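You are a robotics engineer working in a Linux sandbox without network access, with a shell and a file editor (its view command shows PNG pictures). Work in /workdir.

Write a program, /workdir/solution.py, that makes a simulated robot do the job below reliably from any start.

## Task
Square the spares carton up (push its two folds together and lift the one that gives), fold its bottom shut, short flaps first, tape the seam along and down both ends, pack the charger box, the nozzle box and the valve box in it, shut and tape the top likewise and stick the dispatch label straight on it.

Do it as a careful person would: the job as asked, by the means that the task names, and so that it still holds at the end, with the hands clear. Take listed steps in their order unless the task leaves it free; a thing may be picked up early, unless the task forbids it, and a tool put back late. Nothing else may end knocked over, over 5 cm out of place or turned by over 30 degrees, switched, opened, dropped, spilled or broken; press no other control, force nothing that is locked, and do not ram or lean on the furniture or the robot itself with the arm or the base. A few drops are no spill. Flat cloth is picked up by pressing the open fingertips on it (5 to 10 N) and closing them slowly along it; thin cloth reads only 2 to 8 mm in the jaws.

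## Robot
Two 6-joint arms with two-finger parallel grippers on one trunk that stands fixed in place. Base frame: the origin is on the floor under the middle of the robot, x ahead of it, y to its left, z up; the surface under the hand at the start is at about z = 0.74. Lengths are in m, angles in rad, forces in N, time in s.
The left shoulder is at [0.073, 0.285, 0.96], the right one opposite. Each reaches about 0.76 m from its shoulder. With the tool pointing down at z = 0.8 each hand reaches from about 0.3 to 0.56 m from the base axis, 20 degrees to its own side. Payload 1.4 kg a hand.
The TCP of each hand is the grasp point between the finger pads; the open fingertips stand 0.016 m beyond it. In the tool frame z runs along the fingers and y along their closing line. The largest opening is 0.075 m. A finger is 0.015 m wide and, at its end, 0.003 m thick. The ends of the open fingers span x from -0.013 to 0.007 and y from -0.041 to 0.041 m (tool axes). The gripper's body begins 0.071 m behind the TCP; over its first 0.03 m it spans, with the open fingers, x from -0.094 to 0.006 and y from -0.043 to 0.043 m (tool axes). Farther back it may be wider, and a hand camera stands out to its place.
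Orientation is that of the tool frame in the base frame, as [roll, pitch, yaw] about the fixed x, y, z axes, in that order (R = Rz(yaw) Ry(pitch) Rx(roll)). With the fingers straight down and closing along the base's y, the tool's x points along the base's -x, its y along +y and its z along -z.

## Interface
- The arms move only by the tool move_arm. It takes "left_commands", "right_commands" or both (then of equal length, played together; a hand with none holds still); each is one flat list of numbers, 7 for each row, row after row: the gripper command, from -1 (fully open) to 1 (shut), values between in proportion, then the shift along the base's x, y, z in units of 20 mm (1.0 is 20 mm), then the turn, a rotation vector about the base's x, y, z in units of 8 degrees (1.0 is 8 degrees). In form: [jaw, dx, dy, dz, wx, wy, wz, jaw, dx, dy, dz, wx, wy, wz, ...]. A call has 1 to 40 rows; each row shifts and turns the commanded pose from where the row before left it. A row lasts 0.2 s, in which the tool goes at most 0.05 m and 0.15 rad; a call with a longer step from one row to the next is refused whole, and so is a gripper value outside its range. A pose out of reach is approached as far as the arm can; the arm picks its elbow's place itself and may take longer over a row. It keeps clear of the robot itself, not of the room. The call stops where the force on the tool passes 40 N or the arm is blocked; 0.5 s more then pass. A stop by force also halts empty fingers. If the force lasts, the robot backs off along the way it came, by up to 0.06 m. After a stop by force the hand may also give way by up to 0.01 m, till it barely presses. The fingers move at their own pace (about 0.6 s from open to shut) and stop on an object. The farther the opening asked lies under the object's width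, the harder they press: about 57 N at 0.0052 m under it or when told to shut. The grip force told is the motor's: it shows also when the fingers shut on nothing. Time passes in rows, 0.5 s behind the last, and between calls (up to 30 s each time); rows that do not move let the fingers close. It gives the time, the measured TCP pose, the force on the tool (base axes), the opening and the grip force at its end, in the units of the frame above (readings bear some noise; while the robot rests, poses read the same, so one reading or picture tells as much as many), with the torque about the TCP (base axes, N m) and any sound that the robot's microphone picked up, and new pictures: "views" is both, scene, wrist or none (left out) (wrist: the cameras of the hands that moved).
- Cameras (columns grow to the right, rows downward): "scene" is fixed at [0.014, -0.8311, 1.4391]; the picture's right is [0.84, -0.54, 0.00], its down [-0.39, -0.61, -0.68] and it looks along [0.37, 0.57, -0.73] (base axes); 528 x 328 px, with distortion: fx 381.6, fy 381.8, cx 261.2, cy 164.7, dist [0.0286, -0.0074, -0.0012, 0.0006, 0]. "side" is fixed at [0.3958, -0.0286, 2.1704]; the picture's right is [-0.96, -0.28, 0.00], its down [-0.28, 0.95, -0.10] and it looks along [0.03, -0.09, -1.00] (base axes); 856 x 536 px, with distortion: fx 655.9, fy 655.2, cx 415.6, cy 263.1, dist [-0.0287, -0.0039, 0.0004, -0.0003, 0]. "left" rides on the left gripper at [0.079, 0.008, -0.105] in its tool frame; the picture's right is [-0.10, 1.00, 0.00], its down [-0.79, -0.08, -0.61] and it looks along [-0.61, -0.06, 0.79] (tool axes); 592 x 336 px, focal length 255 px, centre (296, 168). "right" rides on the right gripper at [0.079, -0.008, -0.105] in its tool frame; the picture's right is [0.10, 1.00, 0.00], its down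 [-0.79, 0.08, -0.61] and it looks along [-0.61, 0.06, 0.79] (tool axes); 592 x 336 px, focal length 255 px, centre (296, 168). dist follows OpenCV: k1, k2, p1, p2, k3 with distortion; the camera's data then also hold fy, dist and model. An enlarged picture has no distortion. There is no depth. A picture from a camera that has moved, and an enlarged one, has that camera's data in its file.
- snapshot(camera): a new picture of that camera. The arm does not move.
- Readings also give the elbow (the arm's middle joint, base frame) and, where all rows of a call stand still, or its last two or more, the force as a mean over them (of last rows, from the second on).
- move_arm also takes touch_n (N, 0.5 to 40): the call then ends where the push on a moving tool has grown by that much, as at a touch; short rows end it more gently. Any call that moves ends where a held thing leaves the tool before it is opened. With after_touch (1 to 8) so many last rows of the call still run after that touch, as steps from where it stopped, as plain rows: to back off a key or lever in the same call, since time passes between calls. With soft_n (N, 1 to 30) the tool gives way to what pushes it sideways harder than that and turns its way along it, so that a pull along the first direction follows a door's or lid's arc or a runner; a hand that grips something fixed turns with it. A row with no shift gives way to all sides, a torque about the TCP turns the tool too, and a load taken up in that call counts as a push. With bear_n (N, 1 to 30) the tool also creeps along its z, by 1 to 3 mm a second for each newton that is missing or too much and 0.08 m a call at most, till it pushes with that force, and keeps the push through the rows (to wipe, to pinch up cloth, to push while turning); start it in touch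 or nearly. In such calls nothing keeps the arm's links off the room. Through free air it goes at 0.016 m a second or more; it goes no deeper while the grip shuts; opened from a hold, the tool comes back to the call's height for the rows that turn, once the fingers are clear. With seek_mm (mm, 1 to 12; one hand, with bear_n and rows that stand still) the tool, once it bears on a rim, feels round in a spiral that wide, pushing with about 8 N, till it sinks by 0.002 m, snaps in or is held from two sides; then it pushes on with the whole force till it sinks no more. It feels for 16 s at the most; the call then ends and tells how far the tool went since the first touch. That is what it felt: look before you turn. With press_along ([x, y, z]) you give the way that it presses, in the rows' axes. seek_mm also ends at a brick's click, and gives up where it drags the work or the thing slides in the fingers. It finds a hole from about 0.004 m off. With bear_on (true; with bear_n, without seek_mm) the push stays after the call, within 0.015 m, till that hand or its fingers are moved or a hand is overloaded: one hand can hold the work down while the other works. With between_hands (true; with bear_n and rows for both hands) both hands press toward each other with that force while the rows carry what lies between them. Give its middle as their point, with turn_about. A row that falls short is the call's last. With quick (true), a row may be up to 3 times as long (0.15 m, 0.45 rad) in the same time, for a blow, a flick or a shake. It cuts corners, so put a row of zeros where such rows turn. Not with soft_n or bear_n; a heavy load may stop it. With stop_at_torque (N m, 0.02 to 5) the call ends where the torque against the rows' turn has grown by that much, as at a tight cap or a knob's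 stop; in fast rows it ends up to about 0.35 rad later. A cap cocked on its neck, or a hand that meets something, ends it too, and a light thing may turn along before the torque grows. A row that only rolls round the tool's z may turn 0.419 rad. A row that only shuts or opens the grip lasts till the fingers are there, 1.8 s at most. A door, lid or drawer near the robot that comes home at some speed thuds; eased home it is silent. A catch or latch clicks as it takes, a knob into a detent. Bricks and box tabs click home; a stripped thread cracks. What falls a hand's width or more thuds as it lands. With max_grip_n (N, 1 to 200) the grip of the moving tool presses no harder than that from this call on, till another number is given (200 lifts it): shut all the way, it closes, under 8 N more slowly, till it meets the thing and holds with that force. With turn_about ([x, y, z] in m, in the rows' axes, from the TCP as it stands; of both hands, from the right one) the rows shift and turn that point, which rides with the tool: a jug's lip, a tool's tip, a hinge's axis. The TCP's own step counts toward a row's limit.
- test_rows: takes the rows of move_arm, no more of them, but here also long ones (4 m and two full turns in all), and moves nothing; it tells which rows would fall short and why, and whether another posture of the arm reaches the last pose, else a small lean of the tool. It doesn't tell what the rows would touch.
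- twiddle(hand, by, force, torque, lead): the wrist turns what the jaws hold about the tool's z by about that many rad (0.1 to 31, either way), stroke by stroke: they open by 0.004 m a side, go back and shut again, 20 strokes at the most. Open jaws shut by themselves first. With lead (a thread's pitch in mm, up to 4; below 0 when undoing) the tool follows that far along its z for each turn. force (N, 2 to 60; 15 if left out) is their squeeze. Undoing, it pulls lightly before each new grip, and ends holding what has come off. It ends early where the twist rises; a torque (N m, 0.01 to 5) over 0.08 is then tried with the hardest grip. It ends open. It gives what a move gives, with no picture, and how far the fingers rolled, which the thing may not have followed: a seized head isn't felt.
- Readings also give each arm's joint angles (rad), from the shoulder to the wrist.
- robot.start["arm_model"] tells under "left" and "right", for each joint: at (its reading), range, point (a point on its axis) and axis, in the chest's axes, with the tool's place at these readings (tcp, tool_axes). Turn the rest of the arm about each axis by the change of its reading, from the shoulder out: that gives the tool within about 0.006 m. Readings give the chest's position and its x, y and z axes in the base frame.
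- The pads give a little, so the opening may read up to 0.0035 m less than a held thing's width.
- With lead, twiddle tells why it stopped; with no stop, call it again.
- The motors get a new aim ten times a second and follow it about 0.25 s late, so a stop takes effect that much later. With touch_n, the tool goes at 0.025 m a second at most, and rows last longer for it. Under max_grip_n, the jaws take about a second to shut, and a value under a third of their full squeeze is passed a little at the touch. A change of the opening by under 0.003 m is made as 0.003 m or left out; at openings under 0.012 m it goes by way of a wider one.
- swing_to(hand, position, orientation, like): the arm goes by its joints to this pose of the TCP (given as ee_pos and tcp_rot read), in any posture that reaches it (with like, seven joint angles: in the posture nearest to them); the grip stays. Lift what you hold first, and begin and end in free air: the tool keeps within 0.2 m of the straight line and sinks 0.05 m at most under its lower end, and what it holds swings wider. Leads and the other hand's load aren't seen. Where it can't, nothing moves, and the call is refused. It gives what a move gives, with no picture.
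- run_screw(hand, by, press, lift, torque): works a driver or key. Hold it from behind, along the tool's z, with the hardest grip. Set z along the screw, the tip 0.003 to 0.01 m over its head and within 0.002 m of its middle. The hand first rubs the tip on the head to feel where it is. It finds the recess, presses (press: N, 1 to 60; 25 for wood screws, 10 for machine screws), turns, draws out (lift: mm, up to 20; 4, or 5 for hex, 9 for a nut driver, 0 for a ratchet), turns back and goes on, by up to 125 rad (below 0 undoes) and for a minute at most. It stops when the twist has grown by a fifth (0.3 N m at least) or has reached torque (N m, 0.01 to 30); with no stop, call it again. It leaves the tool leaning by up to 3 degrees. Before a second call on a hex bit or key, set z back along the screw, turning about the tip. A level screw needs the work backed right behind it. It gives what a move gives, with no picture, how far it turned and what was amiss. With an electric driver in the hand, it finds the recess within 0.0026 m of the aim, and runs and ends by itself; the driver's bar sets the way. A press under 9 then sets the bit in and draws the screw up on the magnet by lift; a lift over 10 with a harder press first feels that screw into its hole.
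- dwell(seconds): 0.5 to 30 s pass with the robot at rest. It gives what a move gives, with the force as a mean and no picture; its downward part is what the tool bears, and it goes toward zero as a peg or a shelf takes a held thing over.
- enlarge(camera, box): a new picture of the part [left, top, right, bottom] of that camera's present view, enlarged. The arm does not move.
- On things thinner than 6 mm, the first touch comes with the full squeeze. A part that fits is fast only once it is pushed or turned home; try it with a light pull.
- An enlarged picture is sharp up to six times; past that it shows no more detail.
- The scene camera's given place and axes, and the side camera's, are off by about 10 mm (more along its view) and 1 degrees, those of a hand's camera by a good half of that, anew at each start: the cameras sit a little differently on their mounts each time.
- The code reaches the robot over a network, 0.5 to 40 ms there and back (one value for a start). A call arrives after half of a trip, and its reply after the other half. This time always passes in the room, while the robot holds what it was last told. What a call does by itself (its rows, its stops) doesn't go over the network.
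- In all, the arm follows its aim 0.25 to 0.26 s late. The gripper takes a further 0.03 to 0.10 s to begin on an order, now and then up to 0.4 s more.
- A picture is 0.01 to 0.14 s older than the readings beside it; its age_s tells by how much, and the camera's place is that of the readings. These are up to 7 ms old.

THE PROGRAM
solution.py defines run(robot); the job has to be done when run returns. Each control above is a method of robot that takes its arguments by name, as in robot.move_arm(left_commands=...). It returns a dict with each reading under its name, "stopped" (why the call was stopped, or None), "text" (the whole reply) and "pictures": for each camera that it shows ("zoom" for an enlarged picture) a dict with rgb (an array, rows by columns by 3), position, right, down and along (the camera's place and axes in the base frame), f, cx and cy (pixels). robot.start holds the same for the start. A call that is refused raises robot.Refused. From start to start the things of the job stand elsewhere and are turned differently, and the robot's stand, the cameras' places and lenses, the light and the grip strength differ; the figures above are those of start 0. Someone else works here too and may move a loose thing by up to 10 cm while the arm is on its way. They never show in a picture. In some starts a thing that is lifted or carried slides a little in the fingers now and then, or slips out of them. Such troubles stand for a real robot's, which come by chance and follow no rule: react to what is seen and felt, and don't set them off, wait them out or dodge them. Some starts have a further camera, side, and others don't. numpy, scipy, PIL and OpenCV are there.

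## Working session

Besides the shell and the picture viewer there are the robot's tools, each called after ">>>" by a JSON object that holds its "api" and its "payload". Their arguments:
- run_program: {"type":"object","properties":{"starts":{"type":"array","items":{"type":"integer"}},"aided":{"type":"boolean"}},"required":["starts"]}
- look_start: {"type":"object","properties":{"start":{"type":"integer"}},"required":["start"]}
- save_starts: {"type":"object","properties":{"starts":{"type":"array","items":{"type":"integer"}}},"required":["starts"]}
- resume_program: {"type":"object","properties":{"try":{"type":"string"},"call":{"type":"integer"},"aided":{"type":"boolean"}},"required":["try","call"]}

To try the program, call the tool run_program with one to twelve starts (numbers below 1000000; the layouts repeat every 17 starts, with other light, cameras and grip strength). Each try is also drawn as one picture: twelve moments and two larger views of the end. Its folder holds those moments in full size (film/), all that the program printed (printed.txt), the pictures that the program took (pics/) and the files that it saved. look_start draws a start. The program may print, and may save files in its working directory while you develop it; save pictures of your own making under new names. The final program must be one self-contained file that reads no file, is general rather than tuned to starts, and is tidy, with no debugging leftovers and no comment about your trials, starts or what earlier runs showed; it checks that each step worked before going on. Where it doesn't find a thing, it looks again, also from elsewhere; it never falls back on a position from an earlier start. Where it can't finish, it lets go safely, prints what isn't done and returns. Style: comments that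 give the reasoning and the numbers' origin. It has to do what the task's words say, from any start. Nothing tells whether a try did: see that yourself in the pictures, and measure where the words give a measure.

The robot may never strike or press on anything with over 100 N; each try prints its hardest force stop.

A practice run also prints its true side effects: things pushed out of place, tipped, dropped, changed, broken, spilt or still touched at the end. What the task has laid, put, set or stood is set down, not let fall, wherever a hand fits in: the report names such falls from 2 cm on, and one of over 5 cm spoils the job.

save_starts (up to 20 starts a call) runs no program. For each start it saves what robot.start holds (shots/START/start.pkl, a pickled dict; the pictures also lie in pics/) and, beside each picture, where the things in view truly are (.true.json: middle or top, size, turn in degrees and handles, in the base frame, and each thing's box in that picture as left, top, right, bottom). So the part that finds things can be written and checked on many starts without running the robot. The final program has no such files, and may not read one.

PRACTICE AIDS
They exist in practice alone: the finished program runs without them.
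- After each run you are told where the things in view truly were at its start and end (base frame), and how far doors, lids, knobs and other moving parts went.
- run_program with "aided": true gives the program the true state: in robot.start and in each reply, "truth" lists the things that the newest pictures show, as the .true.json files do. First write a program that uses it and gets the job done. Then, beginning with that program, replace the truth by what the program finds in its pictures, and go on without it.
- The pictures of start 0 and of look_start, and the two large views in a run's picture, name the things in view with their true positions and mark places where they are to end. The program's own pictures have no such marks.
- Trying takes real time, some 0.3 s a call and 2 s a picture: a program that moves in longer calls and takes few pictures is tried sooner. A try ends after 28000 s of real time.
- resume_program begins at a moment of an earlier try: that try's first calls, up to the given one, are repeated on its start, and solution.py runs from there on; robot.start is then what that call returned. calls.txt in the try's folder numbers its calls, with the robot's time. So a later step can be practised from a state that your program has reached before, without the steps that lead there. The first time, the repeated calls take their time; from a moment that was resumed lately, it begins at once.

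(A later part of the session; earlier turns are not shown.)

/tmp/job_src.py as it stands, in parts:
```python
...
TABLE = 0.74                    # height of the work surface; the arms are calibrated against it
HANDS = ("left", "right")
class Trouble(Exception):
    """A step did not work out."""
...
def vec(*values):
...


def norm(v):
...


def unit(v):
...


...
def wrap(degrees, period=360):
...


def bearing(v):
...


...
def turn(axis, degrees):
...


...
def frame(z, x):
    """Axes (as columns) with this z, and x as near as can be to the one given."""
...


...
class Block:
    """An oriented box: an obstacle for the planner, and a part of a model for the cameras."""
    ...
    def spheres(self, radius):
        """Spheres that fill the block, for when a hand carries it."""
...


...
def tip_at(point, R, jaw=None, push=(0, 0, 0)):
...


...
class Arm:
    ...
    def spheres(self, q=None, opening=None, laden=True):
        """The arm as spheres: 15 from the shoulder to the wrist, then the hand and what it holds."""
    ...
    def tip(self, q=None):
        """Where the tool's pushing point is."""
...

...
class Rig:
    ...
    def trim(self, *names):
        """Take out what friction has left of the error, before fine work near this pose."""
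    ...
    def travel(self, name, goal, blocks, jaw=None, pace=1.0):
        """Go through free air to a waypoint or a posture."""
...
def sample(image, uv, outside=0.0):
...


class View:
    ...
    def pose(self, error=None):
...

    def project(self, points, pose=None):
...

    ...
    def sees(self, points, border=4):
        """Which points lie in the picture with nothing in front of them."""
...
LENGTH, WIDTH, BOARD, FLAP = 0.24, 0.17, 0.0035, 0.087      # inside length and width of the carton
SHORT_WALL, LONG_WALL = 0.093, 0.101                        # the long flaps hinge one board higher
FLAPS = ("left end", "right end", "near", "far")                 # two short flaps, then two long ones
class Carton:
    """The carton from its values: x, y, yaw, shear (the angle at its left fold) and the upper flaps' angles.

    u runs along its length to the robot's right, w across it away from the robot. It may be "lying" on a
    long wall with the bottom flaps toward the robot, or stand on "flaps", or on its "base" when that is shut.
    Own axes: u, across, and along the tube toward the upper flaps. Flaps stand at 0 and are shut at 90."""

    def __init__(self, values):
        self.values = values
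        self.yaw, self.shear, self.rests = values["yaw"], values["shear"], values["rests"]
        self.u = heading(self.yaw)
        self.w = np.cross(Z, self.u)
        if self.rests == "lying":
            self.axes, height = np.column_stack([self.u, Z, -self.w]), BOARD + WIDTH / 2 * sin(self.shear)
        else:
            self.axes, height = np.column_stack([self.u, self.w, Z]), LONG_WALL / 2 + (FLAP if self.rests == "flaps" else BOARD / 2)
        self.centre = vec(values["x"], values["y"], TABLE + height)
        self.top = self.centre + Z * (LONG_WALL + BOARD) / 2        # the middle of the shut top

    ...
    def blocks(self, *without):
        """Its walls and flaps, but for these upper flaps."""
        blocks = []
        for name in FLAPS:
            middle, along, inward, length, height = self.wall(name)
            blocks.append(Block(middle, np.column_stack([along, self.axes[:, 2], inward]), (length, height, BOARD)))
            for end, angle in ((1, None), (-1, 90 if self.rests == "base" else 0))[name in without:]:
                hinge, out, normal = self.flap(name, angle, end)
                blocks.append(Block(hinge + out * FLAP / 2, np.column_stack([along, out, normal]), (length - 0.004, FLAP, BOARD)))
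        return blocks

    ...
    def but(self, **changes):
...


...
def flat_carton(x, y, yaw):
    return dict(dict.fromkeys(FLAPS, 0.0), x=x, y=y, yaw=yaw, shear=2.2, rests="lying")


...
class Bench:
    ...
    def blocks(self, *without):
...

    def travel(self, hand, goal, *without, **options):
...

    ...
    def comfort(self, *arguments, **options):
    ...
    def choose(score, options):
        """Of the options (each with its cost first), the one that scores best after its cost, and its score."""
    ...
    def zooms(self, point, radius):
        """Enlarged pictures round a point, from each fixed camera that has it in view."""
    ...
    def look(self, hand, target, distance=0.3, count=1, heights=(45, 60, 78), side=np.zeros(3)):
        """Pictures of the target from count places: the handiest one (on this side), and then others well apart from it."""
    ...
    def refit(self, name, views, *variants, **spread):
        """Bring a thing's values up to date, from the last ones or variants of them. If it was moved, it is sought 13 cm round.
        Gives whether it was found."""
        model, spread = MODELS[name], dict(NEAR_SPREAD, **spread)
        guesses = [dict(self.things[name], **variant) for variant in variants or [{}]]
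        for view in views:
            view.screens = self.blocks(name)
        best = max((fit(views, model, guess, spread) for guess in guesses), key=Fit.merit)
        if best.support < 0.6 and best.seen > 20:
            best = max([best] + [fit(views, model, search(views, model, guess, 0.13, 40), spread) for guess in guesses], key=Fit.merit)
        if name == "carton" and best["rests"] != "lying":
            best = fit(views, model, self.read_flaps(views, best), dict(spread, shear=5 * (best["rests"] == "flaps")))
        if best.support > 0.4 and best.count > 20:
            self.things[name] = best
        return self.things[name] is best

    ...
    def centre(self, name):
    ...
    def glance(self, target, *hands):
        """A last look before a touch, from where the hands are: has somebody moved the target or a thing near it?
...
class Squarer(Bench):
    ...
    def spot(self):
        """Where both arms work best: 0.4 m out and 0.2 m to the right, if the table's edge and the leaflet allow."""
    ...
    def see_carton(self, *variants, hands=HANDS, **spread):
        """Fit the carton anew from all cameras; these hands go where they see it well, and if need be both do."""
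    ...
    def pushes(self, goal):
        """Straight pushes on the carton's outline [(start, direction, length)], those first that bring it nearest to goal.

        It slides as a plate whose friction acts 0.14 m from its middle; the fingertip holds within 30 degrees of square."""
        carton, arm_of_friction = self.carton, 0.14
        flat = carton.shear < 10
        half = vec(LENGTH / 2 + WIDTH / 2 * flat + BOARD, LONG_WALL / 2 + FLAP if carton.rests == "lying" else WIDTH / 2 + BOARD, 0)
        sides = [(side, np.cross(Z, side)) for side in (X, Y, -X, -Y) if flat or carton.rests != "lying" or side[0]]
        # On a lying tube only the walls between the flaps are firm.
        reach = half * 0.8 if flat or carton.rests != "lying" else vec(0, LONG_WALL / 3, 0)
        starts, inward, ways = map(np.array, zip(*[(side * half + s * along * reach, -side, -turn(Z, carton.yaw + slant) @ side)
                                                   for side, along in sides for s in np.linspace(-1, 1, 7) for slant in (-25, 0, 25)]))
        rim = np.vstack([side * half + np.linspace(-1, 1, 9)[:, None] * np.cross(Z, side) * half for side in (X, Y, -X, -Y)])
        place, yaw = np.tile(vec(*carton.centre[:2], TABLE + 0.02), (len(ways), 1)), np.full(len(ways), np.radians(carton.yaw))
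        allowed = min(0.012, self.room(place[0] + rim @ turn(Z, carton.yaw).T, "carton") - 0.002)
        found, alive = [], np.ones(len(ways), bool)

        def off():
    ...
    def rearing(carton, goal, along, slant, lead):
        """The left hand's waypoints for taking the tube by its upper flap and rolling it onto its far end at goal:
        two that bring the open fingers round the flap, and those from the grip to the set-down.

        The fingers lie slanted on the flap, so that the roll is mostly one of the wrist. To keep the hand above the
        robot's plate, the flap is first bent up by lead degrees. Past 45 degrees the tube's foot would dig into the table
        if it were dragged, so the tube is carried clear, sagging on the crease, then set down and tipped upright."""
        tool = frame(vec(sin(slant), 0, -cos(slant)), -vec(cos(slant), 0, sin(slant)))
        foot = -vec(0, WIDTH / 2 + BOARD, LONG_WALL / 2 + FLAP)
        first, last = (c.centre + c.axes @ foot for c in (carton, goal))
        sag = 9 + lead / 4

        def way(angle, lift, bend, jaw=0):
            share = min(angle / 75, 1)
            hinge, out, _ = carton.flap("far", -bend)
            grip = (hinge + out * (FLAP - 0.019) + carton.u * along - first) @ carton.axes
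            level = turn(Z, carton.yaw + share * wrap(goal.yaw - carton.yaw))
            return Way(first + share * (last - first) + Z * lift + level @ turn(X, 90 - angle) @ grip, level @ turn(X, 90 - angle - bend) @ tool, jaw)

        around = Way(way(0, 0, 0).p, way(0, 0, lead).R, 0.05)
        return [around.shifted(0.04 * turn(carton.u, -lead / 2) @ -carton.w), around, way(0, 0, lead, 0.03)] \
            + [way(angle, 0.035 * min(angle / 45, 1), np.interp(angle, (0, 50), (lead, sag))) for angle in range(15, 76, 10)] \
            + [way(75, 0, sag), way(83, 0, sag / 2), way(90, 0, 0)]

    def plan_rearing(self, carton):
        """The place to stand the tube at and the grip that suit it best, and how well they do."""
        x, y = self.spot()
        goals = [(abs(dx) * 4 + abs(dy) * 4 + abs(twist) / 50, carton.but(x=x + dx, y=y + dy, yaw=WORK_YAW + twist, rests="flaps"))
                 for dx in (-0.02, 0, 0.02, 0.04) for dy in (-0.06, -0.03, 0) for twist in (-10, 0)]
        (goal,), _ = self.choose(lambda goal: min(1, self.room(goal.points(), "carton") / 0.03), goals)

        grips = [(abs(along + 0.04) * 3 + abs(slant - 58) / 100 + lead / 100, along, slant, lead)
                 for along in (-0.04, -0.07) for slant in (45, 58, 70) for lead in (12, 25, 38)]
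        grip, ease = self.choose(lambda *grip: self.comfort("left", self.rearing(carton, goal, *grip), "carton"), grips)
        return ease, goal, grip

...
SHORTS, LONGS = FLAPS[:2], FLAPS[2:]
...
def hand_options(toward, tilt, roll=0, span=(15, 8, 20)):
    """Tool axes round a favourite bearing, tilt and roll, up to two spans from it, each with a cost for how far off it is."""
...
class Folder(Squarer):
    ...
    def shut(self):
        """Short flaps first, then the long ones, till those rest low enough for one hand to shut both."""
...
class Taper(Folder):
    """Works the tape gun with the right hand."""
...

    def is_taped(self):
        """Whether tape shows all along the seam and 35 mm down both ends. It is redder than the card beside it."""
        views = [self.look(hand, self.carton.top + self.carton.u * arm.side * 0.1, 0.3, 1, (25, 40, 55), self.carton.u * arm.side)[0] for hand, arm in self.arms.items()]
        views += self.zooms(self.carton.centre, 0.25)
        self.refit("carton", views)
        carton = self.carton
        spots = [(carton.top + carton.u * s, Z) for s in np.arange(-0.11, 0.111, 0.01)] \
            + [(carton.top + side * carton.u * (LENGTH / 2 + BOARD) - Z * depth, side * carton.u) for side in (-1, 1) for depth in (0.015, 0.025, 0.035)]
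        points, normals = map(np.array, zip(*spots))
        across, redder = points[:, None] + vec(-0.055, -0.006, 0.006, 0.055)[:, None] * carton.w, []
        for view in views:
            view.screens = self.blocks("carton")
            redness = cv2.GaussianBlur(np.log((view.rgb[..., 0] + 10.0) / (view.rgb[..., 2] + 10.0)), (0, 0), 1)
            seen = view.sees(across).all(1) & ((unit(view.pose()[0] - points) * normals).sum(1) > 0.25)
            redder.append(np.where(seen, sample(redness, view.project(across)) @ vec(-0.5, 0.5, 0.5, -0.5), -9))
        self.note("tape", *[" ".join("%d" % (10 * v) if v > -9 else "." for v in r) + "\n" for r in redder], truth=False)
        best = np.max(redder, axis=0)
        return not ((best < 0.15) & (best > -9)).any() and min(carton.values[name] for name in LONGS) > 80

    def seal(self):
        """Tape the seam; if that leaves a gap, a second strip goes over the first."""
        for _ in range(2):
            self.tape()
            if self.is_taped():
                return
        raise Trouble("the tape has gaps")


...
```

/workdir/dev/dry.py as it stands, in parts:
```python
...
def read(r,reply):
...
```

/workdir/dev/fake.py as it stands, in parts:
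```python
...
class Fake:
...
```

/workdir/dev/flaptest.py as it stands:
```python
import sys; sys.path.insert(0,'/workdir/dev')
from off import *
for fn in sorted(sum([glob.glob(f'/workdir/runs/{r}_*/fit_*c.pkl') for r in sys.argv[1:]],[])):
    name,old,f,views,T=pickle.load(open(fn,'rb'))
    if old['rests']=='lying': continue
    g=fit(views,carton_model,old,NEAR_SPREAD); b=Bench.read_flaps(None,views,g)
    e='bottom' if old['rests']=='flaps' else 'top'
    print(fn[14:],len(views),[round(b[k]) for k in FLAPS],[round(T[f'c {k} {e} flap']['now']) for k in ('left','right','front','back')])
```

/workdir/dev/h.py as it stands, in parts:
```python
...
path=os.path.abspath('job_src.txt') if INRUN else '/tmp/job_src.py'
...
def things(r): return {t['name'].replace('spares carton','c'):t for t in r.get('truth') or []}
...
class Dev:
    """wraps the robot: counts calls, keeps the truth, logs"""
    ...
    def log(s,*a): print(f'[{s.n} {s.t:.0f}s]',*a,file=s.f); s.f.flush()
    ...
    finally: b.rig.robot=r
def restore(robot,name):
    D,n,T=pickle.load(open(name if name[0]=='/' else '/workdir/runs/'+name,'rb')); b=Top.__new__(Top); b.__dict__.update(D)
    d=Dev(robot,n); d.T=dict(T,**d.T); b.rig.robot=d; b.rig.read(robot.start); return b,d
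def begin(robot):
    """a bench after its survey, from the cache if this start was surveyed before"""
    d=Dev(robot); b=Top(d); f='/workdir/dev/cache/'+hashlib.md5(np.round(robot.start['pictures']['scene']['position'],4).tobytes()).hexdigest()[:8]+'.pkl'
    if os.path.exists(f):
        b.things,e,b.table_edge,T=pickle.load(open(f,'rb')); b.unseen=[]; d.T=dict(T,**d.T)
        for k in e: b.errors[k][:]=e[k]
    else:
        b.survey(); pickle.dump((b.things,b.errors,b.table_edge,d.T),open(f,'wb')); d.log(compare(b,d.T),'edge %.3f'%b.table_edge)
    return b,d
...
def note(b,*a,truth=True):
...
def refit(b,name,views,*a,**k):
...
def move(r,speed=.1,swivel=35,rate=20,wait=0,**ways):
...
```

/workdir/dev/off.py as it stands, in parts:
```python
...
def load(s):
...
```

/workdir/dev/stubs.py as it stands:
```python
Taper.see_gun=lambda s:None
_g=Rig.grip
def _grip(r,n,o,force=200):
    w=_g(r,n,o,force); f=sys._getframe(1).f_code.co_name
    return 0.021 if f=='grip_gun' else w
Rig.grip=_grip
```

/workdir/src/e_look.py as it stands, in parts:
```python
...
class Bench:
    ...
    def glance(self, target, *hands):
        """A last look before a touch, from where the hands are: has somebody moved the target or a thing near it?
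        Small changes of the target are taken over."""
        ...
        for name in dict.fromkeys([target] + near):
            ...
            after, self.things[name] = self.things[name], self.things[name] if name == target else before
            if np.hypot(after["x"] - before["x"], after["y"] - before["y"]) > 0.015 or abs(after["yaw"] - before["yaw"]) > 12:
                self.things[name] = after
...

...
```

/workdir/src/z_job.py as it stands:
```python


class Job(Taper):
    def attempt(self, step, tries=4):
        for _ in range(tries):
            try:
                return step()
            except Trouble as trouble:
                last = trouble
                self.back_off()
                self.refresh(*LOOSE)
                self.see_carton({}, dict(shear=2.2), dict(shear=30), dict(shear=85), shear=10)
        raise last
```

```bash
cd /workdir; python - <<'E'
def sub(p,*pairs):
    s=open(p).read()
    for a,b in zip(pairs[::2],pairs[1::2]):
        assert a in s,(p,a); s=s.replace(a,b)
    open(p,'w').write(s)
open('/workdir/dev/ed.py','w').write('''def sub(p,*pairs):
    p='/workdir/'+(p if '/' in p else 'src/'+[f for f in sorted(__import__('os').listdir('/workdir/src')) if f.startswith(p)][0]); s=open(p).read()
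    for a,b in zip(pairs[::2],pairs[1::2]):
        assert s.count(a)==1,(p,s.count(a),a); s=s.replace(a,b)
    open(p,'w').write(s)
def cut(p,a,b,new):
    """replace from a up to b (or the end)"""
    p='/workdir/src/'+[f for f in sorted(__import__('os').listdir('/workdir/src')) if f.startswith(p)][0]; s=open(p).read()
    i=s.index(a); j=s.index(b,i+1) if b else len(s); open(p,'w').write(s[:i]+new+s[j:])
''')
import sys; sys.path.insert(0,'dev')
from ed import *
sub('d','''It may be "lying" on a
    long wall with the bottom flaps toward the robot, or stand on "flaps", or on its "base" when that is shut.''','''It is either "lying" on a long
    wall, with the end that will be the upper one toward the robot, or stands on its other end, which may be "sealed".''',
'''        self.yaw, self.shear, self.rests = values["yaw"], values["shear"], values["rests"]
''','''        self.yaw, self.shear, self.lying, self.sealed = (values[key] for key in ("yaw", "shear", "lying", "sealed"))
        self.foot = LONG_WALL / 2 + (BOARD / 2 if self.sealed else FLAP)        # from the middle to the end that it stands on
''','if self.rests == "lying":','if self.lying:','LONG_WALL / 2 + (FLAP if self.rests == "flaps" else BOARD / 2)','self.foot',
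'90 if self.rests == "base" else 0','90 * self.sealed','rests="lying")','lying=True, sealed=False)')
sub('e','best["rests"] != "lying"','not best["lying"]','5 * (best["rests"] == "flaps")','5 * (not best["sealed"])')
sub('f','if carton.rests == "lying" else WIDTH','if carton.lying else WIDTH','if flat or carton.rests != "lying" or side[0]','if flat or not carton.lying or side[0]',
'if flat or carton.rests != "lying" else','if flat or not carton.lying else','rests="flaps"','lying=False','-vec(0, WIDTH / 2 + BOARD, LONG_WALL / 2 + FLAP)','-vec(0, WIDTH / 2 + BOARD, carton.foot)')
sub('dev/h.py','''    d=Dev(robot,n); d.T=dict(T,**d.T); b.rig''','''    old(b); d=Dev(robot,n); d.T=dict(T,**d.T); b.rig''','''b.unseen=[]; d.T''','''b.unseen=[]; old(b); d.T''','''def restore(''','''def old(b):
    c=b.things['carton']
    if 'rests' in c: r=c.pop('rests'); c.update(lying=r=='lying',sealed=r=='base')
def restore(''')
sub('dev/flaptest.py',"old['rests']=='lying'","old.get('lying',old.get('rests')=='lying')","old['rests']=='flaps'","not old.get('sealed')")
cut('h','    def is_taped','    def seal','''    def tape_seen(self, views):
        """How much redder than the card beside it the seam looks at best: at points along the top, and down each end.
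        It is NaN where no view shows it."""
        carton = self.carton
        spots = [(carton.top + carton.u * s, Z) for s in np.arange(-0.11, 0.111, 0.01)] \\
            + [(carton.top + side * carton.u * (LENGTH / 2 + BOARD) - Z * depth, side * carton.u) for side in (-1, 1) for depth in (0.015, 0.025, 0.035)]
        points, normals = map(np.array, zip(*spots))
        best = np.full(len(points), np.nan)
        for view in views:
            view.screens = self.blocks("carton")
            redness = cv2.GaussianBlur(np.log((view.rgb[..., 0] + 10.0) / (view.rgb[..., 2] + 10.0)), (0, 0), 1)
            for side in (-1, 1):
                pairs = points[:, None] + vec(0.008, 0.05)[:, None] * side * carton.w
                seen = view.sees(pairs).all(1) & ((unit(view.pose()[0] - points) * normals).sum(1) > 0.25)
                best = np.fmax(best, np.where(seen, sample(redness, view.project(pairs)) @ vec(1, -1), np.nan))
        return best

    def is_taped(self):
        """Whether the long flaps are down, and tape shows all along the seam and 35 mm down both ends."""
        views = []
        for count in (1, 3):
            for hand, arm in self.arms.items():
                outward = self.carton.u * arm.side
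                views += self.zooms(self.carton.centre, 0.25) + self.look(hand, self.carton.centre + outward * 0.1, 0.3, count, (25, 40, 55), outward)
            self.refit("carton", views)
            redder = self.tape_seen(views)
            self.note("tape", " ".join("%.0f" % (10 * v) for v in redder), truth=False)
            if (redder > 0.18).all():       # tape gives 0.3 to 0.7, bare card under 0.1
                break
        return not (redder <= 0.18).any() and min(self.carton.values[name] for name in LONGS) > 80

''')
E
cat > src/i_pack.py <<'E'


# ---------------------------------------------------------------------------------------------
# Turning the carton over, and packing it
# ---------------------------------------------------------------------------------------------

PIVOT = vec(0, -0.06, -0.02)    # where the upturned carton is taken between two fingertips: level with its centre of mass


class Packer(Taper):
    """Turns the carton onto its taped bottom and fills it."""

    @staticmethod
    def swinging(carton, goal, hand, R):
        """One hand's waypoints for laying the carton down at goal: to the end wall, the squeeze, the swing, and away."""
        side = 1 if hand == "right" else -1
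        first, last = carton.centre + carton.axes @ PIVOT, goal.centre - goal.axes @ PIVOT
        clear = TABLE + norm(PIVOT + vec(0, -WIDTH / 2 - BOARD, carton.foot))       # at this height its foot leaves the table

        def way(pivot, held, gap, force=0.0, lift=0.0):
            outward = held.u * side
            return tip_at(pivot + outward * (LENGTH / 2 + BOARD + 0.003 + gap), turn(Z, held.yaw - carton.yaw) @ R, 0, Z * lift - outward * force)

        return [way(first + Z * 0.03, carton, 0.04), way(first, carton, 0.015), way(first, carton, 0, 1), way(first, carton, 0, 6),
                way(vec(*(first + 0.03 * carton.w)[:2], clear), carton, 0, 6, 0.7), way(vec(*last[:2], clear + 0.004), goal, 0, 6, 0.7),
                way(last, goal, 0, 6), way(last, goal, 0), way(last + Z * 0.02, goal, 0.04)]

    def lay_down(self):
        """Lift the carton between two fingertips near its front, so that it swings onto its back wall, open toward the robot."""
        def ease(hand, R):
            ways = self.swinging(carton, goal, hand, R)
            sweep = Block(carton.centre + carton.axes @ PIVOT, carton.axes, (LENGTH + 2 * BOARD, 0.36, 0.16))
            return min(self.comfort(hand, ways[:4], "carton", touched=[sweep]), self.comfort(hand, ways[4:], "carton"))

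        def room(goal):
            return min(1, self.room(np.vstack([goal.points(), goal.points() + goal.w * 0.03 + Z * 0.04]), "carton") / 0.02)

        carton, (x, y) = self.carton, self.spot()
        goals = [(abs(dx - 0.05) * 4 + abs(dy) * 4 + abs(yaw + 74) / 100, carton.but(x=x + dx, y=y + dy, yaw=yaw, lying=True, sealed=True, **dict.fromkeys(FLAPS, 0.0)))
                 for dx in (0.01, 0.03, 0.05, 0.07) for dy in (-0.03, 0, 0.03) for yaw in (-82, -74, -66)]
        (goal,), goal_ease = self.choose(lambda goal: min(room(goal), self.plan_rearing(goal)[0] + 0.3), goals)
        turns = {}
        for hand, toward in zip(HANDS, (0, 160)):
            (turns[hand],), hand_ease = self.choose(lambda R: ease(hand, R), hand_options(carton.yaw + toward, 46, 0, (20, 8, 45)))
            self.note("swing", hand, wrap(bearing(turns[hand][:, 2]) - carton.yaw), np.degrees(np.arccos(-turns[hand][2, 2])), hand_ease, goal.centre, goal.yaw, goal_ease, truth=False)
        for hand in HANDS:
            self.travel(hand, self.swinging(carton, goal, hand, turns[hand])[0])
        self.glance("carton", *HANDS)
        ways = {hand: self.swinging(self.carton, goal, hand, turns[hand]) for hand in HANDS}
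        for first, last, wait in ((1, 2, 0), (2, 4, 0.4), (4, 6, 1.5), (6, 7, 0.4)):
            self.rig.move(speed=0.05, wait=wait, **{hand: way[first:last] for hand, way in ways.items()})
            self.note(" .", norm(self.arms["left"].tip() - self.arms["right"].tip()))
            if first == 1:
                self.rig.trim(*HANDS)
            elif abs(norm(self.arms["left"].tip() - self.arms["right"].tip()) - LENGTH - 0.012) > 0.02:
                raise Trouble("the carton is not between the fingertips")
        self.things["carton"] = goal.values
        self.rig.move(speed=0.05, **{hand: way[7:] for hand, way in ways.items()})
        self.see_carton()
E
sed -i 's/class Job(Taper)/class Job(Packer)/' src/z_job.py
cat >> dev/stubs.py <<'E'
Taper.is_taped=lambda s:True
E
dev/R 066_start13/state_359 'SPLIT[0]=b; b.lay_down(); dump(b); SPLIT[0]=0; steps(b,d,"stand_up")'; time python dev/dry.py 2>&1 | cut -c1-170 | tail -50
```

```text
[359 0s] swing left -20.0 46.0 1.0 [ 0.45  -0.2    0.828] -74 1 |  |
[359 0s] swing right 140.0 46.0 0.975 [ 0.45  -0.2    0.828] -74 1 |  |
[362 0s]  . 0.283 |  |
[364 0s]   . 0 |  | l miss[0 0 0] felt[ 0 -1  0] r miss[0 0 0] felt[0 1 0]
[365 0s]   . 1 |  | l miss[0 0 0] felt[ 3 -5  0] r miss[0 0 0] felt[-3  5  0]
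[365 0s]  . 0.253 |  | l miss[0 0 0] felt[ 3 -5  0] r miss[0 0 0] felt[-3  5  0]
[366 0s]   . 0 |  | l miss[0 0 0] felt[ 3 -5  1] r miss[0 0 0] felt[-3  5  1]
[367 0s]   . 1 |  | l miss[0 0 0] felt[ 2 -6  1] r miss[0 0 0] felt[-2  6  1]
[367 0s]  . 0.253 |  | l miss[0 0 0] felt[ 2 -6  1] r miss[0 0 0] felt[-2  6  1]
[368 0s]  . 0.253 |  | l miss[0 0 0] felt[ 2 -6  0] r miss[0 0 0] felt[-2  6  0]
[369 0s]   . 0 |  |
[370 0s]   . 1 |  |
[372 0s] plan [-0.04 58.   38.  ] 1.0 [ 0.4   -0.2    0.792] |  |
[376 0s] grip 0.003 |  |
[377 0s] up 0.003 |  |
[382 0s] DONE stand_up
[382 0s] cpu 3
sim 66
real	0m3.018s
user	0m2.903s
sys	0m0.079s
```

>>> {"api": "resume_program", "payload": {"try": "066_start13", "call": 359, "aided": true}}

```text
start 13: the program ran to its end; ended at 457 s after 37 calls; force stops 0; side effects: none; picture: runs/067_start13/film.png
truly, at the start (base frame, m): spares carton middle [0.416, -0.183, 0.742], turned -78.0 degrees; charger box middle [0.542, 0.272, 0.76], turned 33.0 degrees; spares carton inside top [0.373, -0.193, 0.828], turned -78.0 degrees; nozzle box middle [0.34, 0.076, 0.756], turned -5.0 degrees; valve box middle [0.349, 0.194, 0.758], turned 171.0 degrees; dispatch label middle [0.598, 0.122, 0.815], turned -84.0 degrees; spares carton left bottom flap middle [0.321, -0.168, 0.749], turned to 0.0 degrees (shut 90.0, open 0.0); spares carton front bottom flap middle [0.325, -0.203, 0.742], turned to 0.0 degrees (shut 90.0, open 0.0); spares carton left wall middle [0.409, -0.149, 0.749], turned to 2.0 degrees (shut 90.0, open 0.0); spares carton left top flap middle [0.497, -0.13, 0.749], turned to 0.0 degrees (shut 90.0, open 0.0); spares carton back bottom flap middle [0.36, -0.369, 0.752], turned to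 0.0 degrees (shut 90.0, open 0.0); spares carton front top flap middle [0.508, -0.164, 0.742], turned to 0.0 degrees (shut 90.0, open 0.0); spares carton back wall middle [0.452, -0.349, 0.752], turned to 178.0 degrees (shut 90.0, open 0.0); spares carton right bottom flap middle [0.371, -0.403, 0.745], turned to -0.0 degrees (shut 90.0, open 0.0); spares carton right wall middle [0.459, -0.384, 0.745], turned to 2.0 degrees (shut 90.0, open 0.0); spares carton back top flap middle [0.543, -0.33, 0.752], turned to 0.0 degrees (shut 90.0, open 0.0)
truly, at the end (base frame, m): spares carton middle [0.456, -0.201, 0.915], turned -76.0 degrees; charger box middle [0.542, 0.272, 0.76], turned 33.0 degrees; nozzle box middle [0.34, 0.076, 0.756], turned -5.0 degrees; valve box middle [0.349, 0.194, 0.758], turned 171.0 degrees; dispatch label middle [0.598, 0.122, 0.815], turned -84.0 degrees; spares carton front top flap middle [0.365, -0.224, 0.914], turned to 1.4 degrees (shut 90.0, open 0.0); spares carton left top flap middle [0.339, -0.107, 0.828], turned to 1.2 degrees (shut 90.0, open 0.0); spares carton back top flap middle [0.365, -0.226, 0.742], turned to 0.8 degrees (shut 90.0, open 0.0); spares carton left wall middle [0.426, -0.084, 0.828], turned to 89.2 degrees (shut 90.0, open 0.0); spares carton right top flap middle [0.399, -0.342, 0.829], turned to 0.3 degrees (shut 90.0, open 0.0); spares carton front bottom flap middle [0.505, -0.188, 0.872], turned to 90.2 degrees (shut 90.0, open 0.0); spares carton left bottom flap middle [0.482, -0.114, 0.829], turned to 89.9 degrees (shut 90.0, open 0.0); spares carton back wall middle [0.456, -0.203, 0.742], turned to 90.8 degrees (shut 90.0, open 0.0); spares carton right wall middle [0.486, -0.32, 0.829],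 turned to 89.2 degrees (shut 90.0, open 0.0); spares carton back bottom flap middle [0.505, -0.19, 0.785], turned to 90.1 degrees (shut 90.0, open 0.0); spares carton right bottom flap middle [0.521, -0.266, 0.828], turned to 89.9 degrees (shut 90.0, open 0.0)
truly, parts that move: spares carton left bottom flap turns from 90 (shut) to 0 (open) degrees: 0 at the start, 0 to 90.5 on the way, 89.9 at the end; spares carton front bottom flap turns from 90 (shut) to 0 (open) degrees: 0 at the start, 0 to 90.3 on the way, 90.2 at the end; spares carton left wall turns from 90 (shut) to 0 (open) degrees: 2 at the start, 2 to 89.2 on the way, 89.2 at the end; spares carton left top flap turns from 90 (shut) to 0 (open) degrees: 0 at the start, 0 to 1.2 on the way, 1.2 at the end; spares carton back bottom flap turns from 90 (shut) to 0 (open) degrees: 0 at the start, 0 to 90.2 on the way, 90.1 at the end; spares carton front top flap turns from 90 (shut) to 0 (open) degrees: 0 at the start, 0 to 2.2 on the way, 1.4 at the end; spares carton back wall turns from 90 (shut) to 0 (open) degrees: 178 at the start, 90.8 to 178 on the way, 90.8 at the end; spares carton right bottom flap turns from 90 (shut) to 0 (open) degrees: -0 at the start, -0 to 90.4 on the way, 89.9 at the end
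```

```bash
cd /workdir; dev/T 067 40
```

```text
== 067_start13
359 swing left -20.0 46.0 1.0 [0.45 -0.2 0.828] -74 1 | |
359 swing right 140.0 46.0 0.975 [0.45 -0.2 0.828] -74 1 | |
365 glance carton 89 89 near 90 far 89 x 0.382 y -0.182 yaw -64 shear 89 (0.65 255) | sh 89 b 90,90,90,90 0.310,-0.219 yaw -64
367  0.284 | sh 89 b 90,90,90,90 0.310,-0.219 yaw -64 |
370  0 | sh 89 b 90,90,90,90 0.311,-0.221 yaw -63 | l [-1 0 2] [1 -2 -1] r [-1 1 -5] [-1 0 1]
372  1 | sh 89 b 90,90,90,90 0.311,-0.221 yaw -63 | l [0 -1 2] [3 -6 -1] r [-2 4 -5] [-4 4 2]
373  0.248 | sh 89 b 90,90,90,90 0.311,-0.221 yaw -63 | l [0 -1 2] [3 -6 -1] r [-2 4 -5] [-4 4 2]
375  0 | sh 89 b 90,90,90,90 wall(0.355,-0.202,0.957) yaw -62 tilt 130 | l [3 -4 -1] [1 -3 3] r [0 2 -2] [-4 4 2]
377  1 | sh 89 b 90,90,90,90 wall(0.458,-0.202,0.957) yaw -75 tilt 176 | l [6 -2 7] [1 -6 -1] r [-2 4 2] [-3 5 1]
378  0.246 | sh 89 b 90,90,90,90 wall(0.458,-0.202,0.957) yaw -75 tilt 176 | l [6 -2 7] [1 -6 -1] r [-2 4 2] [-3 5 1]
380  0.246 | sh 89 b 90,90,90,90 wall(0.456,-0.201,0.918) yaw -76 tilt 179 | l [4 0 8] [2 -8 -2] r [-5 4 4] [-2 5 -1]
382  0 | sh 89 b 90,90,90,90 wall(0.456,-0.201,0.915) yaw -76 tilt 180 |
384  1 | sh 89 b 90,90,90,90 wall(0.456,-0.201,0.915) yaw -76 tilt 180 |
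390 see_carton carton x 0.449 y -0.200 yaw -76 shear 89 lying 1 sealed 1 (0.67 289) | sh 89 b 90,90,90,90 wall(0.456,-0.201,0.915) yaw -76 tilt 180
391 plan [-0.04 58 38 ] 1.0 [0.4 -0.2 0.792] | sh 89 b 90,90,90,90 wall(0.456,-0.201,0.915) yaw -76 tilt 180 |
396 glance carton x 0.450 y -0.200 yaw -76 shear 89 lying 1 sealed 1 (0.67 223) | sh 89 b 90,90,90,90 wall(0.456,-0.201,0.915) yaw -76 tilt 180
396 glance gun x 0.491 y -0.570 yaw 60 (0.69 37) | gun 3,0,14(0.69 37)
396 trouble: the gun was moved ['stand_up:1502', 'glance:1185']
396 cpu 5
396 FAILED
```

```bash
cd /workdir; python - <<'E'
import sys; sys.path.insert(0,'dev')
from ed import *
sub('e','''            if np.hypot(after["x"] - before["x"], after["y"] - before["y"]) > 0.015 or abs(after["yaw"] - before["yaw"]) > 12:''',
'''            shift = np.hypot(after["x"] - before["x"], after["y"] - before["y"])
            if shift > 0.025 or name == target and (shift > 0.015 or abs(after["yaw"] - before["yaw"]) > 12):''')
E
dev/R 067_start13/state_390 'steps(b,d,"stand_up")'
```

```text
(no output)
```

>>> {"api": "resume_program", "payload": {"try": "067_start13", "call": 390, "aided": true}}

```text
start 13: the program ran to its end; ended at 481 s after 20 calls; force stops 0; side effects: none; picture: runs/068_start13/film.png
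truly, at the start (base frame, m): spares carton middle [0.416, -0.183, 0.742], turned -78.0 degrees; charger box middle [0.542, 0.272, 0.76], turned 33.0 degrees; spares carton inside top [0.373, -0.193, 0.828], turned -78.0 degrees; nozzle box middle [0.34, 0.076, 0.756], turned -5.0 degrees; valve box middle [0.349, 0.194, 0.758], turned 171.0 degrees; dispatch label middle [0.598, 0.122, 0.815], turned -84.0 degrees; spares carton left bottom flap middle [0.321, -0.168, 0.749], turned to 0.0 degrees (shut 90.0, open 0.0); spares carton front bottom flap middle [0.325, -0.203, 0.742], turned to 0.0 degrees (shut 90.0, open 0.0); spares carton left wall middle [0.409, -0.149, 0.749], turned to 2.0 degrees (shut 90.0, open 0.0); spares carton left top flap middle [0.497, -0.13, 0.749], turned to 0.0 degrees (shut 90.0, open 0.0); spares carton back bottom flap middle [0.36, -0.369, 0.752], turned to 0.0 degrees (shut 90.0, open 0.0); spares carton front top flap middle [0.508, -0.164, 0.742], turned to 0.0 degrees (shut 90.0, open 0.0); spares carton back wall middle [0.452, -0.349, 0.752], turned to 178.0 degrees (shut 90.0, open 0.0); spares carton right bottom flap middle [0.371, -0.403, 0.745], turned to -0.0 degrees (shut 90.0, open 0.0); spares carton right wall middle [0.459, -0.384, 0.745], turned to 2.0 degrees (shut 90.0, open 0.0); spares carton back top flap middle [0.543, -0.33, 0.752], turned to 0.0 degrees (shut 90.0, open 0.0)
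truly, at the end (base frame, m): spares carton middle [0.479, -0.169, 0.792], turned -64.0 degrees; charger box middle [0.542, 0.272, 0.76], turned 33.0 degrees; spares carton inside top [0.401, -0.207, 0.748], turned -64.0 degrees; nozzle box middle [0.34, 0.076, 0.756], turned -5.0 degrees; valve box middle [0.349, 0.194, 0.758], turned 171.0 degrees; dispatch label middle [0.598, 0.122, 0.815], turned -84.0 degrees; spares carton back top flap middle [0.324, -0.247, 0.886], turned to 0.8 degrees (shut 90.0, open 0.0); spares carton left top flap middle [0.348, -0.1, 0.882], turned to 1.1 degrees (shut 90.0, open 0.0); spares carton right top flap middle [0.455, -0.318, 0.882], turned to 0.3 degrees (shut 90.0, open 0.0); spares carton back wall middle [0.324, -0.248, 0.792], turned to 90.8 degrees (shut 90.0, open 0.0); spares carton front top flap middle [0.482, -0.168, 0.886], turned to -4.7 degrees (shut 90.0, open 0.0); spares carton left wall middle [0.347, -0.099, 0.792], turned to 89.2 degrees (shut 90.0, open 0.0); spares carton right wall middle [0.455, -0.318, 0.792], turned to 89.2 degrees (shut 90.0, open 0.0); spares carton back bottom flap middle [0.362, -0.229, 0.742], turned to 90.1 degrees (shut 90.0, open 0.0); spares carton right bottom flap middle [0.435, -0.279, 0.746], turned to 89.9 degrees (shut 90.0, open 0.0); spares carton left bottom flap middle [0.367, -0.138, 0.746], turned to 89.9 degrees (shut 90.0, open 0.0)
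truly, parts that move: spares carton left bottom flap turns from 90 (shut) to 0 (open) degrees: 0 at the start, 0 to 90.5 on the way, 89.9 at the end; spares carton front bottom flap turns from 90 (shut) to 0 (open) degrees: 0 at the start, 0 to 90.2 on the way, 90.2 at the end; spares carton left wall turns from 90 (shut) to 0 (open) degrees: 2 at the start, 2 to 89.2 on the way, 89.2 at the end; spares carton left top flap turns from 90 (shut) to 0 (open) degrees: 0 at the start, 0 to 1.2 on the way, 1.1 at the end; spares carton back bottom flap turns from 90 (shut) to 0 (open) degrees: 0 at the start, 0 to 90.2 on the way, 90.1 at the end; spares carton front top flap turns from 90 (shut) to 0 (open) degrees: 0 at the start, -15.7 to 2.2 on the way, -4.7 at the end; spares carton back wall turns from 90 (shut) to 0 (open) degrees: 178 at the start, 90.8 to 178 on the way, 90.8 at the end; spares carton right bottom flap turns from 90 (shut) to 0 (open) degrees: -0 at the start, -0 to 90 on the way, 89.9 at the end
```

```bash
cd /workdir; dev/T 068 40; dev/S 068 -4
```

```text
== 068_start13
391 plan [-0.04 58 38 ] 1.0 [0.4 -0.2 0.792] | sh 89 b 90,90,90,90 wall(0.456,-0.201,0.915) yaw -76 tilt 180 |
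396 glance carton x 0.450 y -0.200 yaw -76 shear 89 lying 1 sealed 1 (0.67 222) | sh 89 b 90,90,90,90 wall(0.456,-0.201,0.915) yaw -76 tilt 180
399 grip 0.003 | sh 89 b 90,90,90,90 t 1.2,0,-16,1 wall(0.479,-0.199,0.923) yaw -75 tilt 163 |
401 up 0.002 | sh 89 b 90,-,90,90 t 1.2,0,-8.8,1 wall(0.455,-0.159,0.846) yaw -62 tilt 96 |
410 see_carton carton -1 2 near -1 far -2 x 0.398 y -0.209 yaw -63 shear 89 sealed 1 (0.48 217) | sh 89 b 90,90,-,90 wall(0.479,-0.169,0.792) yaw -64
410 DONE stand_up
410 cpu 4
['457_left.png', '459_right.png', '460_zoom.png', '461_zoom.png']
```

```bash
cd /workdir
cat dev/fake.py | head -30; cat > /tmp/p.py <<'E'
import sys; sys.path.insert(0,'/workdir/dev')
from fake import *
f=Fake(13); b,d=restore(f,'068_start13/state_410.pkl')
b.things['carton'].update(x=.40,y=-.2,yaw=-62,**dict.fromkeys(FLAPS,0.))
c=b.carton; B=c.blocks()
for hand in HANDS:
  a=b.arms[hand]
  for z in (.787,.825):
    print(hand,z)
    for w in (-.055,-.045,-.03,0,.03,.045,.055):
        row=[]
        for u in (-.06,-.03,0,.02,.04,.06,.08):
            best=(-9,)
            opts=[(s,t,y,fc) for s in range(-40,51,8) for t in (-16,-8,0,8,16) for y in (-12,0,12) for fc in (1,-1)]
            W=[Way(vec(*c.centre[:2],z)+c.u*u+c.w*w,turn(Z,y)@turn(c.u,t)@turn(c.w,-s)@frame(-Z,-fc*c.u),.062) for s,t,y,fc in opts]
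            q,sp=map(np.array,zip(*map(a.joints,W))); e=a.ease(q,sp); S=a.spheres(q,.062)
            g=np.min([k.gap(S).min(-1) for k in B],0); sc=np.where(e>.08,g-.0002*np.abs([o[1] for o in opts]),-9); i=sc.argmax()
            row.append('%3d(%3d,%3d,%3d,%2d)'%(g[i]*1e3,*opts[i]) if sc[i]>-.005 else ' '*19)
        print('%6.3f'%w,*row)
E
python /tmp/p.py
```

```text
"""fake robot: follows commands exactly, for dry runs"""
from h import *
class Fake:
    class Refused(Exception): pass
    def __init__(s,n=10):
        s.start=pickle.load(open(f'/workdir/shots/{n}/start.pkl','rb')); s.r=dict(s.start); s.t=0
        tr={}
        for f in glob.glob(f'/workdir/shots/{n}/pics/*.true.json'):
            d=json.load(open(f)); d=d.get('things',d) if isinstance(d,dict) else d
            for t in d: tr[t['name']]=t
        s.start['truth']=list(tr.values())
    def move_arm(s,**k):
        for h in HANDS:
            if h+'_commands' in k:
                p=np.array(s.r[h+'_ee_pos']); R=Rotation.from_euler('xyz',s.r[h+'_tcp_rot']).as_matrix(); rows=np.reshape(k[h+'_commands'],(-1,7)); assert len(rows)<=40
                for r in rows: p=p+r[1:4]*.02; R=matrix(r[4:]*np.radians(8))@R
                s.r[h+'_ee_pos']=p; s.r[h+'_tcp_rot']=Rotation.from_matrix(R).as_euler('xyz'); s.r[h+'_gripper_width']=(1-r[0])/2*OPEN
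        s.t+=len(rows)*.2+.5
        return dict(s.r,stopped=None,text='')
    def snapshot(s,camera): return dict(s.r,text='')
    def enlarge(s,camera,box): return dict(s.r,text='',pictures={'zoom':s.start['pictures'][camera]})
left 0.787
-0.055                                                                                                                                            
-0.045                                                                                                      -1( 48,-16,  0, 1)                    
-0.030                                                                                  -4( 48,  0,-12, 1)  11( 48, -8,-12, 1)                    
 0.000  -4( 24,  0,  0, 1)  -4( 24,  0,-12, 1)                                          -1( 40,  0, 12, 1)  12( 48,  0, 12, 1)  -1( 48, 16,-12, 1)
 0.030                                                                                  -4( 48,  0, 12, 1)  11( 48,  8, 12, 1)                    
 0.045                                                                                                      -1( 48, 16,  0, 1)                    
 0.055                                                                                                                                            
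left 0.825
-0.055                                                                                                                                            
-0.045                                                                                                      -1( 48,-16,  0, 1)                    
-0.030                                                                                  -4( 48,  0,-12, 1)  12( 48,-16,  0, 1)                    
 0.000  -4( 24,  0,  0, 1)                                                              -3( 48,  0, 12, 1)  12( 48,  0, 12, 1)                    
 0.030                                                                                  -4( 48,  0, 12, 1)  11( 48,  8, 12, 1)                    
 0.045                                                                                                      -1( 48, 16,  0, 1)                    
 0.055                                                                                                                                            
right 0.787
-0.055                                                                                                                                            
-0.045  -1(-32, -8, 12, 1)  -1(-24, -8, 12, 1)  -1(  0,-16,-12,-1)  -1( 16, -8,-12,-1)  -1( 24, -8,-12,-1)  -1( 32, -8,-12,-1)  -2( 40, -8,-12,-1)
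-0.030  13(-32, -8, 12, 1)  11(-16,-16,  0, 1)  11(  8,-16,  0,-1)  13( 16, -8,-12,-1)  13( 24, -8,-12,-1)  13( 32, -8,-12,-1)  12( 40, -8,-12,-1)
 0.000  15(-40,  0,  0,-1)  13(-16,  8, 12, 1)  11( -8,  0,  0, 1)  12(  8,  0,  0, 1)  12( 24,  0, 12, 1)  15( 40,  0,  0, 1)  22( 48,  0,  0, 1)
 0.030  13(-32,  8,-12, 1)  11(-16, 16,  0, 1)  11( -8, 16,  0, 1)  13( 16,  8, 12,-1)  13( 24,  8, 12,-1)  13( 32,  8, 12,-1)  12( 40,  8, 12,-1)
 0.045  -1(-32,  8,-12, 1)  -1(-24,  8,-12, 1)  -1(  0, 16,-12, 1)  -1( 16,  8, 12,-1)  -1( 24,  8, 12,-1)  -1( 32,  8, 12,-1)  -2( 40,  8, 12,-1)
 0.055                                                                                                                                            
right 0.825
-0.055                                                                                                                                            
-0.045  -1(-24, -8, 12, 1)  -1(-24, -8, 12, 1)  -1( 16, -8,-12,-1)  -1( 24, -8,-12,-1)  -1( 24, -8,-12,-1)  -1( 24, -8,-12,-1)  -1( 24, -8,-12,-1)
-0.030  13(-24, -8, 12, 1)  13(-24, -8, 12, 1)  11(  8,-16,  0,-1)  13( 16, -8,-12,-1)  13( 24, -8,-12,-1)  13( 24, -8,-12,-1)  13( 32, -8,-12,-1)
 0.000  19(-24,  0,  0, 1)  22(-16,  0,  0, 1)  13(  0, -8, 12,-1)  21( 16,  0,  0,-1)  19( 24,  0,  0,-1)  19( 24,  0,  0,-1)  22( 48,  0,  0, 1)
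 0.030  13(-24,  8,-12, 1)  13(-24,  8,-12, 1)  11( -8, 16,  0, 1)  13( 16,  8, 12,-1)  13( 24,  8, 12,-1)  13( 24,  8, 12,-1)  13( 32,  8, 12,-1)
 0.045  -1(-24,  8,-12, 1)  -1(-24,  8,-12, 1)  -1(-16,  8,-12, 1)  -1( 24,  8, 12,-1)  -1( 24,  8, 12,-1)  -1( 24,  8, 12,-1)  -1( 24,  8, 12,-1)
 0.055                                                                                                                                            
```

```bash
cd /workdir; cat > /tmp/p.py <<'E'
import sys; sys.path.insert(0,'/workdir/dev')
from fake import *
f=Fake(13); b,d=restore(f,'068_start13/state_410.pkl')
b.things['carton'].update(x=.40,y=-.2,yaw=-62,**dict.fromkeys(FLAPS,0.))
c=b.carton; B=c.blocks()
for hand in HANDS:
  a=b.arms[hand]
  for s,fc in ([(48,1),(40,1),(32,1),(24,1)] if hand=='left' else [(0,1),(16,1),(32,1),(40,1),(0,-1),(16,-1),(24,-1),(32,-1)]):
    row=[]
    for z in (.787,.84,.88,.92,.96,1.0):
        opts=[(u,t,y) for u in (0,.02,.04,.05,.06) for t in (-16,-8,0,8,16,24,32,40) for y in (-12,0,12)]
        W=[Way(vec(*c.centre[:2],z)+c.u*u+c.w*.03*(z<.85),turn(Z,y)@turn(c.u,t)@turn(c.w,-s)@frame(-Z,-fc*c.u),.062) for u,t,y in opts]
        q,sp=map(np.array,zip(*map(a.joints,W))); e=a.ease(q,sp); S=a.spheres(q,.062)
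        g=np.min([k.gap(S).min(-1) for k in B],0); sc=np.where(e>.1,np.minimum(g,.012)-.0001*np.abs([o[1] for o in opts])-.00002*np.abs([o[2] for o in opts])+.02*np.array([o[0] for o in opts]),-9); i=sc.argmax()
        row.append('%3d(%.2f,%3d,%3d) %.1f'%(g[i]*1e3,*opts[i],e[i]) if sc[i]>-.01 else ' '*21)
    print(hand[0],'%2d %2d'%(s,fc),*row)
T=pickle.load(open('/workdir/dev/truths.pkl','rb'))
for k,t in T.items():
    t={x['name']:x for x in t} if isinstance(t,list) else t
    print(k,*['%s(%.2f %.2f %4d)'%(n[:3],*t[n]['centre'][:2],t[n]['yaw']) for n in (*BOXES,'dispatch label','carton leaflet','red tape gun') if n in t])
E
python /tmp/p.py
```

```text
l 48  1  11(0.06,  8, 12) 0.1  12(0.06, 16,  0) 0.2  14(0.06,-16, 12) 0.1  14(0.06, 24,-12) 0.2  18(0.02,  0,  0) 0.2  60(0.00,  0,  0) 0.2
l 40  1   5(0.05, 24,-12) 0.2   5(0.05, 24,-12) 0.1  -4(0.04, 24,-12) 0.2   2(0.00,  0,  0) 0.2  38(0.00, 16,  0) 0.1  68(0.00, 24,-12) 0.1
l 32  1                                                                    14(0.00, 24,-12) 0.1  35(0.00, 40,-12) 0.2                      
l 24  1                                                                                                                                    
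r  0  1  10(0.00, 24, 12) 0.9  12(0.00, 16,  0) 0.8  15(0.02,  0,  0) 0.5  20(0.06,  0,  0) 0.4  47(0.06,  0,  0) 0.2  69(0.06,  8,  0) 0.2
r 16  1   9(0.04, 16,  0) 0.8  11(0.02, 32, 12) 0.7  18(0.05,  0,  0) 0.6  30(0.06,  0,  0) 0.5  48(0.06,  0,  0) 0.3  72(0.06,  0,  0) 0.2
r 32  1  13(0.06, 16,  0) 0.7  13(0.06, 16,  0) 0.7  20(0.06,  0,  0) 0.7  37(0.06,  0,  0) 0.6  48(0.06,  0,  0) 0.4  73(0.06,  0,  0) 0.3
r 40  1  13(0.06, 16,  0) 0.7  13(0.06, 16,  0) 0.7  15(0.06,  0,  0) 0.6  21(0.06,  0,  0) 0.6  49(0.06,  0,  0) 0.5  74(0.06,  0,  0) 0.3
r  0 -1  11(0.00, 24,-12) 0.7  12(0.00, 16,  0) 0.4  28(0.06,  0,  0) 0.3  39(0.06,  0,  0) 0.3  47(0.06,  0,  0) 0.3  71(0.02,  0,  0) 0.1
r 16 -1  13(0.02,  8, 12) 0.3  13(0.06,  8, 12) 0.1  26(0.06,  0,  0) 0.4  37(0.06,  0,  0) 0.4  47(0.06,  0,  0) 0.4  71(0.06,  0,  0) 0.2
r 24 -1  13(0.04,  8, 12) 0.3  13(0.06,  8, 12) 0.2  23(0.06,  0,  0) 0.4  33(0.06,  0,  0) 0.4  47(0.06,  0,  0) 0.4  71(0.06,  0,  0) 0.3
r 32 -1  13(0.06,  8, 12) 0.2  13(0.06,  8, 12) 0.2  23(0.06,  0,  0) 0.5  30(0.06,  0,  0) 0.5  47(0.06,  0,  0) 0.5  71(0.06,  0,  0) 0.3
0 cha(0.29 -0.05   86) noz(0.29 0.22  100) val(0.30 0.09 -172) dis(0.51 0.05 -117) car(0.70 -0.32  -79) red(0.47 -0.72   21)
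1 cha(0.31 0.06   89) noz(0.45 0.06  128) val(0.36 0.29  166) dis(0.56 0.09  -90) car(0.78 -0.22  -98) red(0.53 -0.57    2)
10 cha(0.58 0.21  -68) noz(0.45 0.09 -167) val(0.40 0.23  -20) dis(0.58 0.07  -90) car(0.84 -0.25  -90) red(0.48 -0.58   10)
12 cha(0.33 0.02 -151) noz(0.57 0.19  147) val(0.48 -0.00  110) dis(0.59 -0.01  -79) red(0.53 -0.67   18)
13 cha(0.54 0.27   33) noz(0.34 0.08   -5) val(0.35 0.19  171) dis(0.60 0.12  -84) red(0.55 -0.59   -7)
14 cha(0.34 0.14  -53) noz(0.47 0.13 -168) val(0.60 0.21   57) dis(0.58 0.06  -94) car(0.84 -0.27  -94) red(0.50 -0.62    1)
16 cha(0.69 0.21  179) noz(0.48 0.30   49) val(0.43 0.12   -2) dis(0.63 0.09  -82) red(0.56 -0.48    4)
3 cha(0.50 0.30 -161) noz(0.40 0.07 -152) val(0.60 0.24 -175) dis(0.57 0.12 -123) car(0.85 -0.07 -107) red(0.59 -0.51   30)
5 cha(0.34 0.16  -58) noz(0.45 0.17  -93) val(0.42 0.29   66) dis(0.55 0.11 -108) red(0.52 -0.61   -8)
7 cha(0.20 0.17  -97) noz(0.42 0.23  -19) val(0.56 0.16   74) dis(0.36 0.08  -92) car(0.66 -0.25  -91) red(0.36 -0.61   25)
8 cha(0.53 0.24 -161) noz(0.25 0.15   68) val(0.35 0.23   90) dis(0.38 0.08  -86) car(0.67 -0.14  -80) red(0.44 -0.55   21)
9 cha(0.42 0.12  141) noz(0.49 0.01  114) val(0.58 0.15  -85) dis(0.63 -0.03  -90) red(0.53 -0.68   10)
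```

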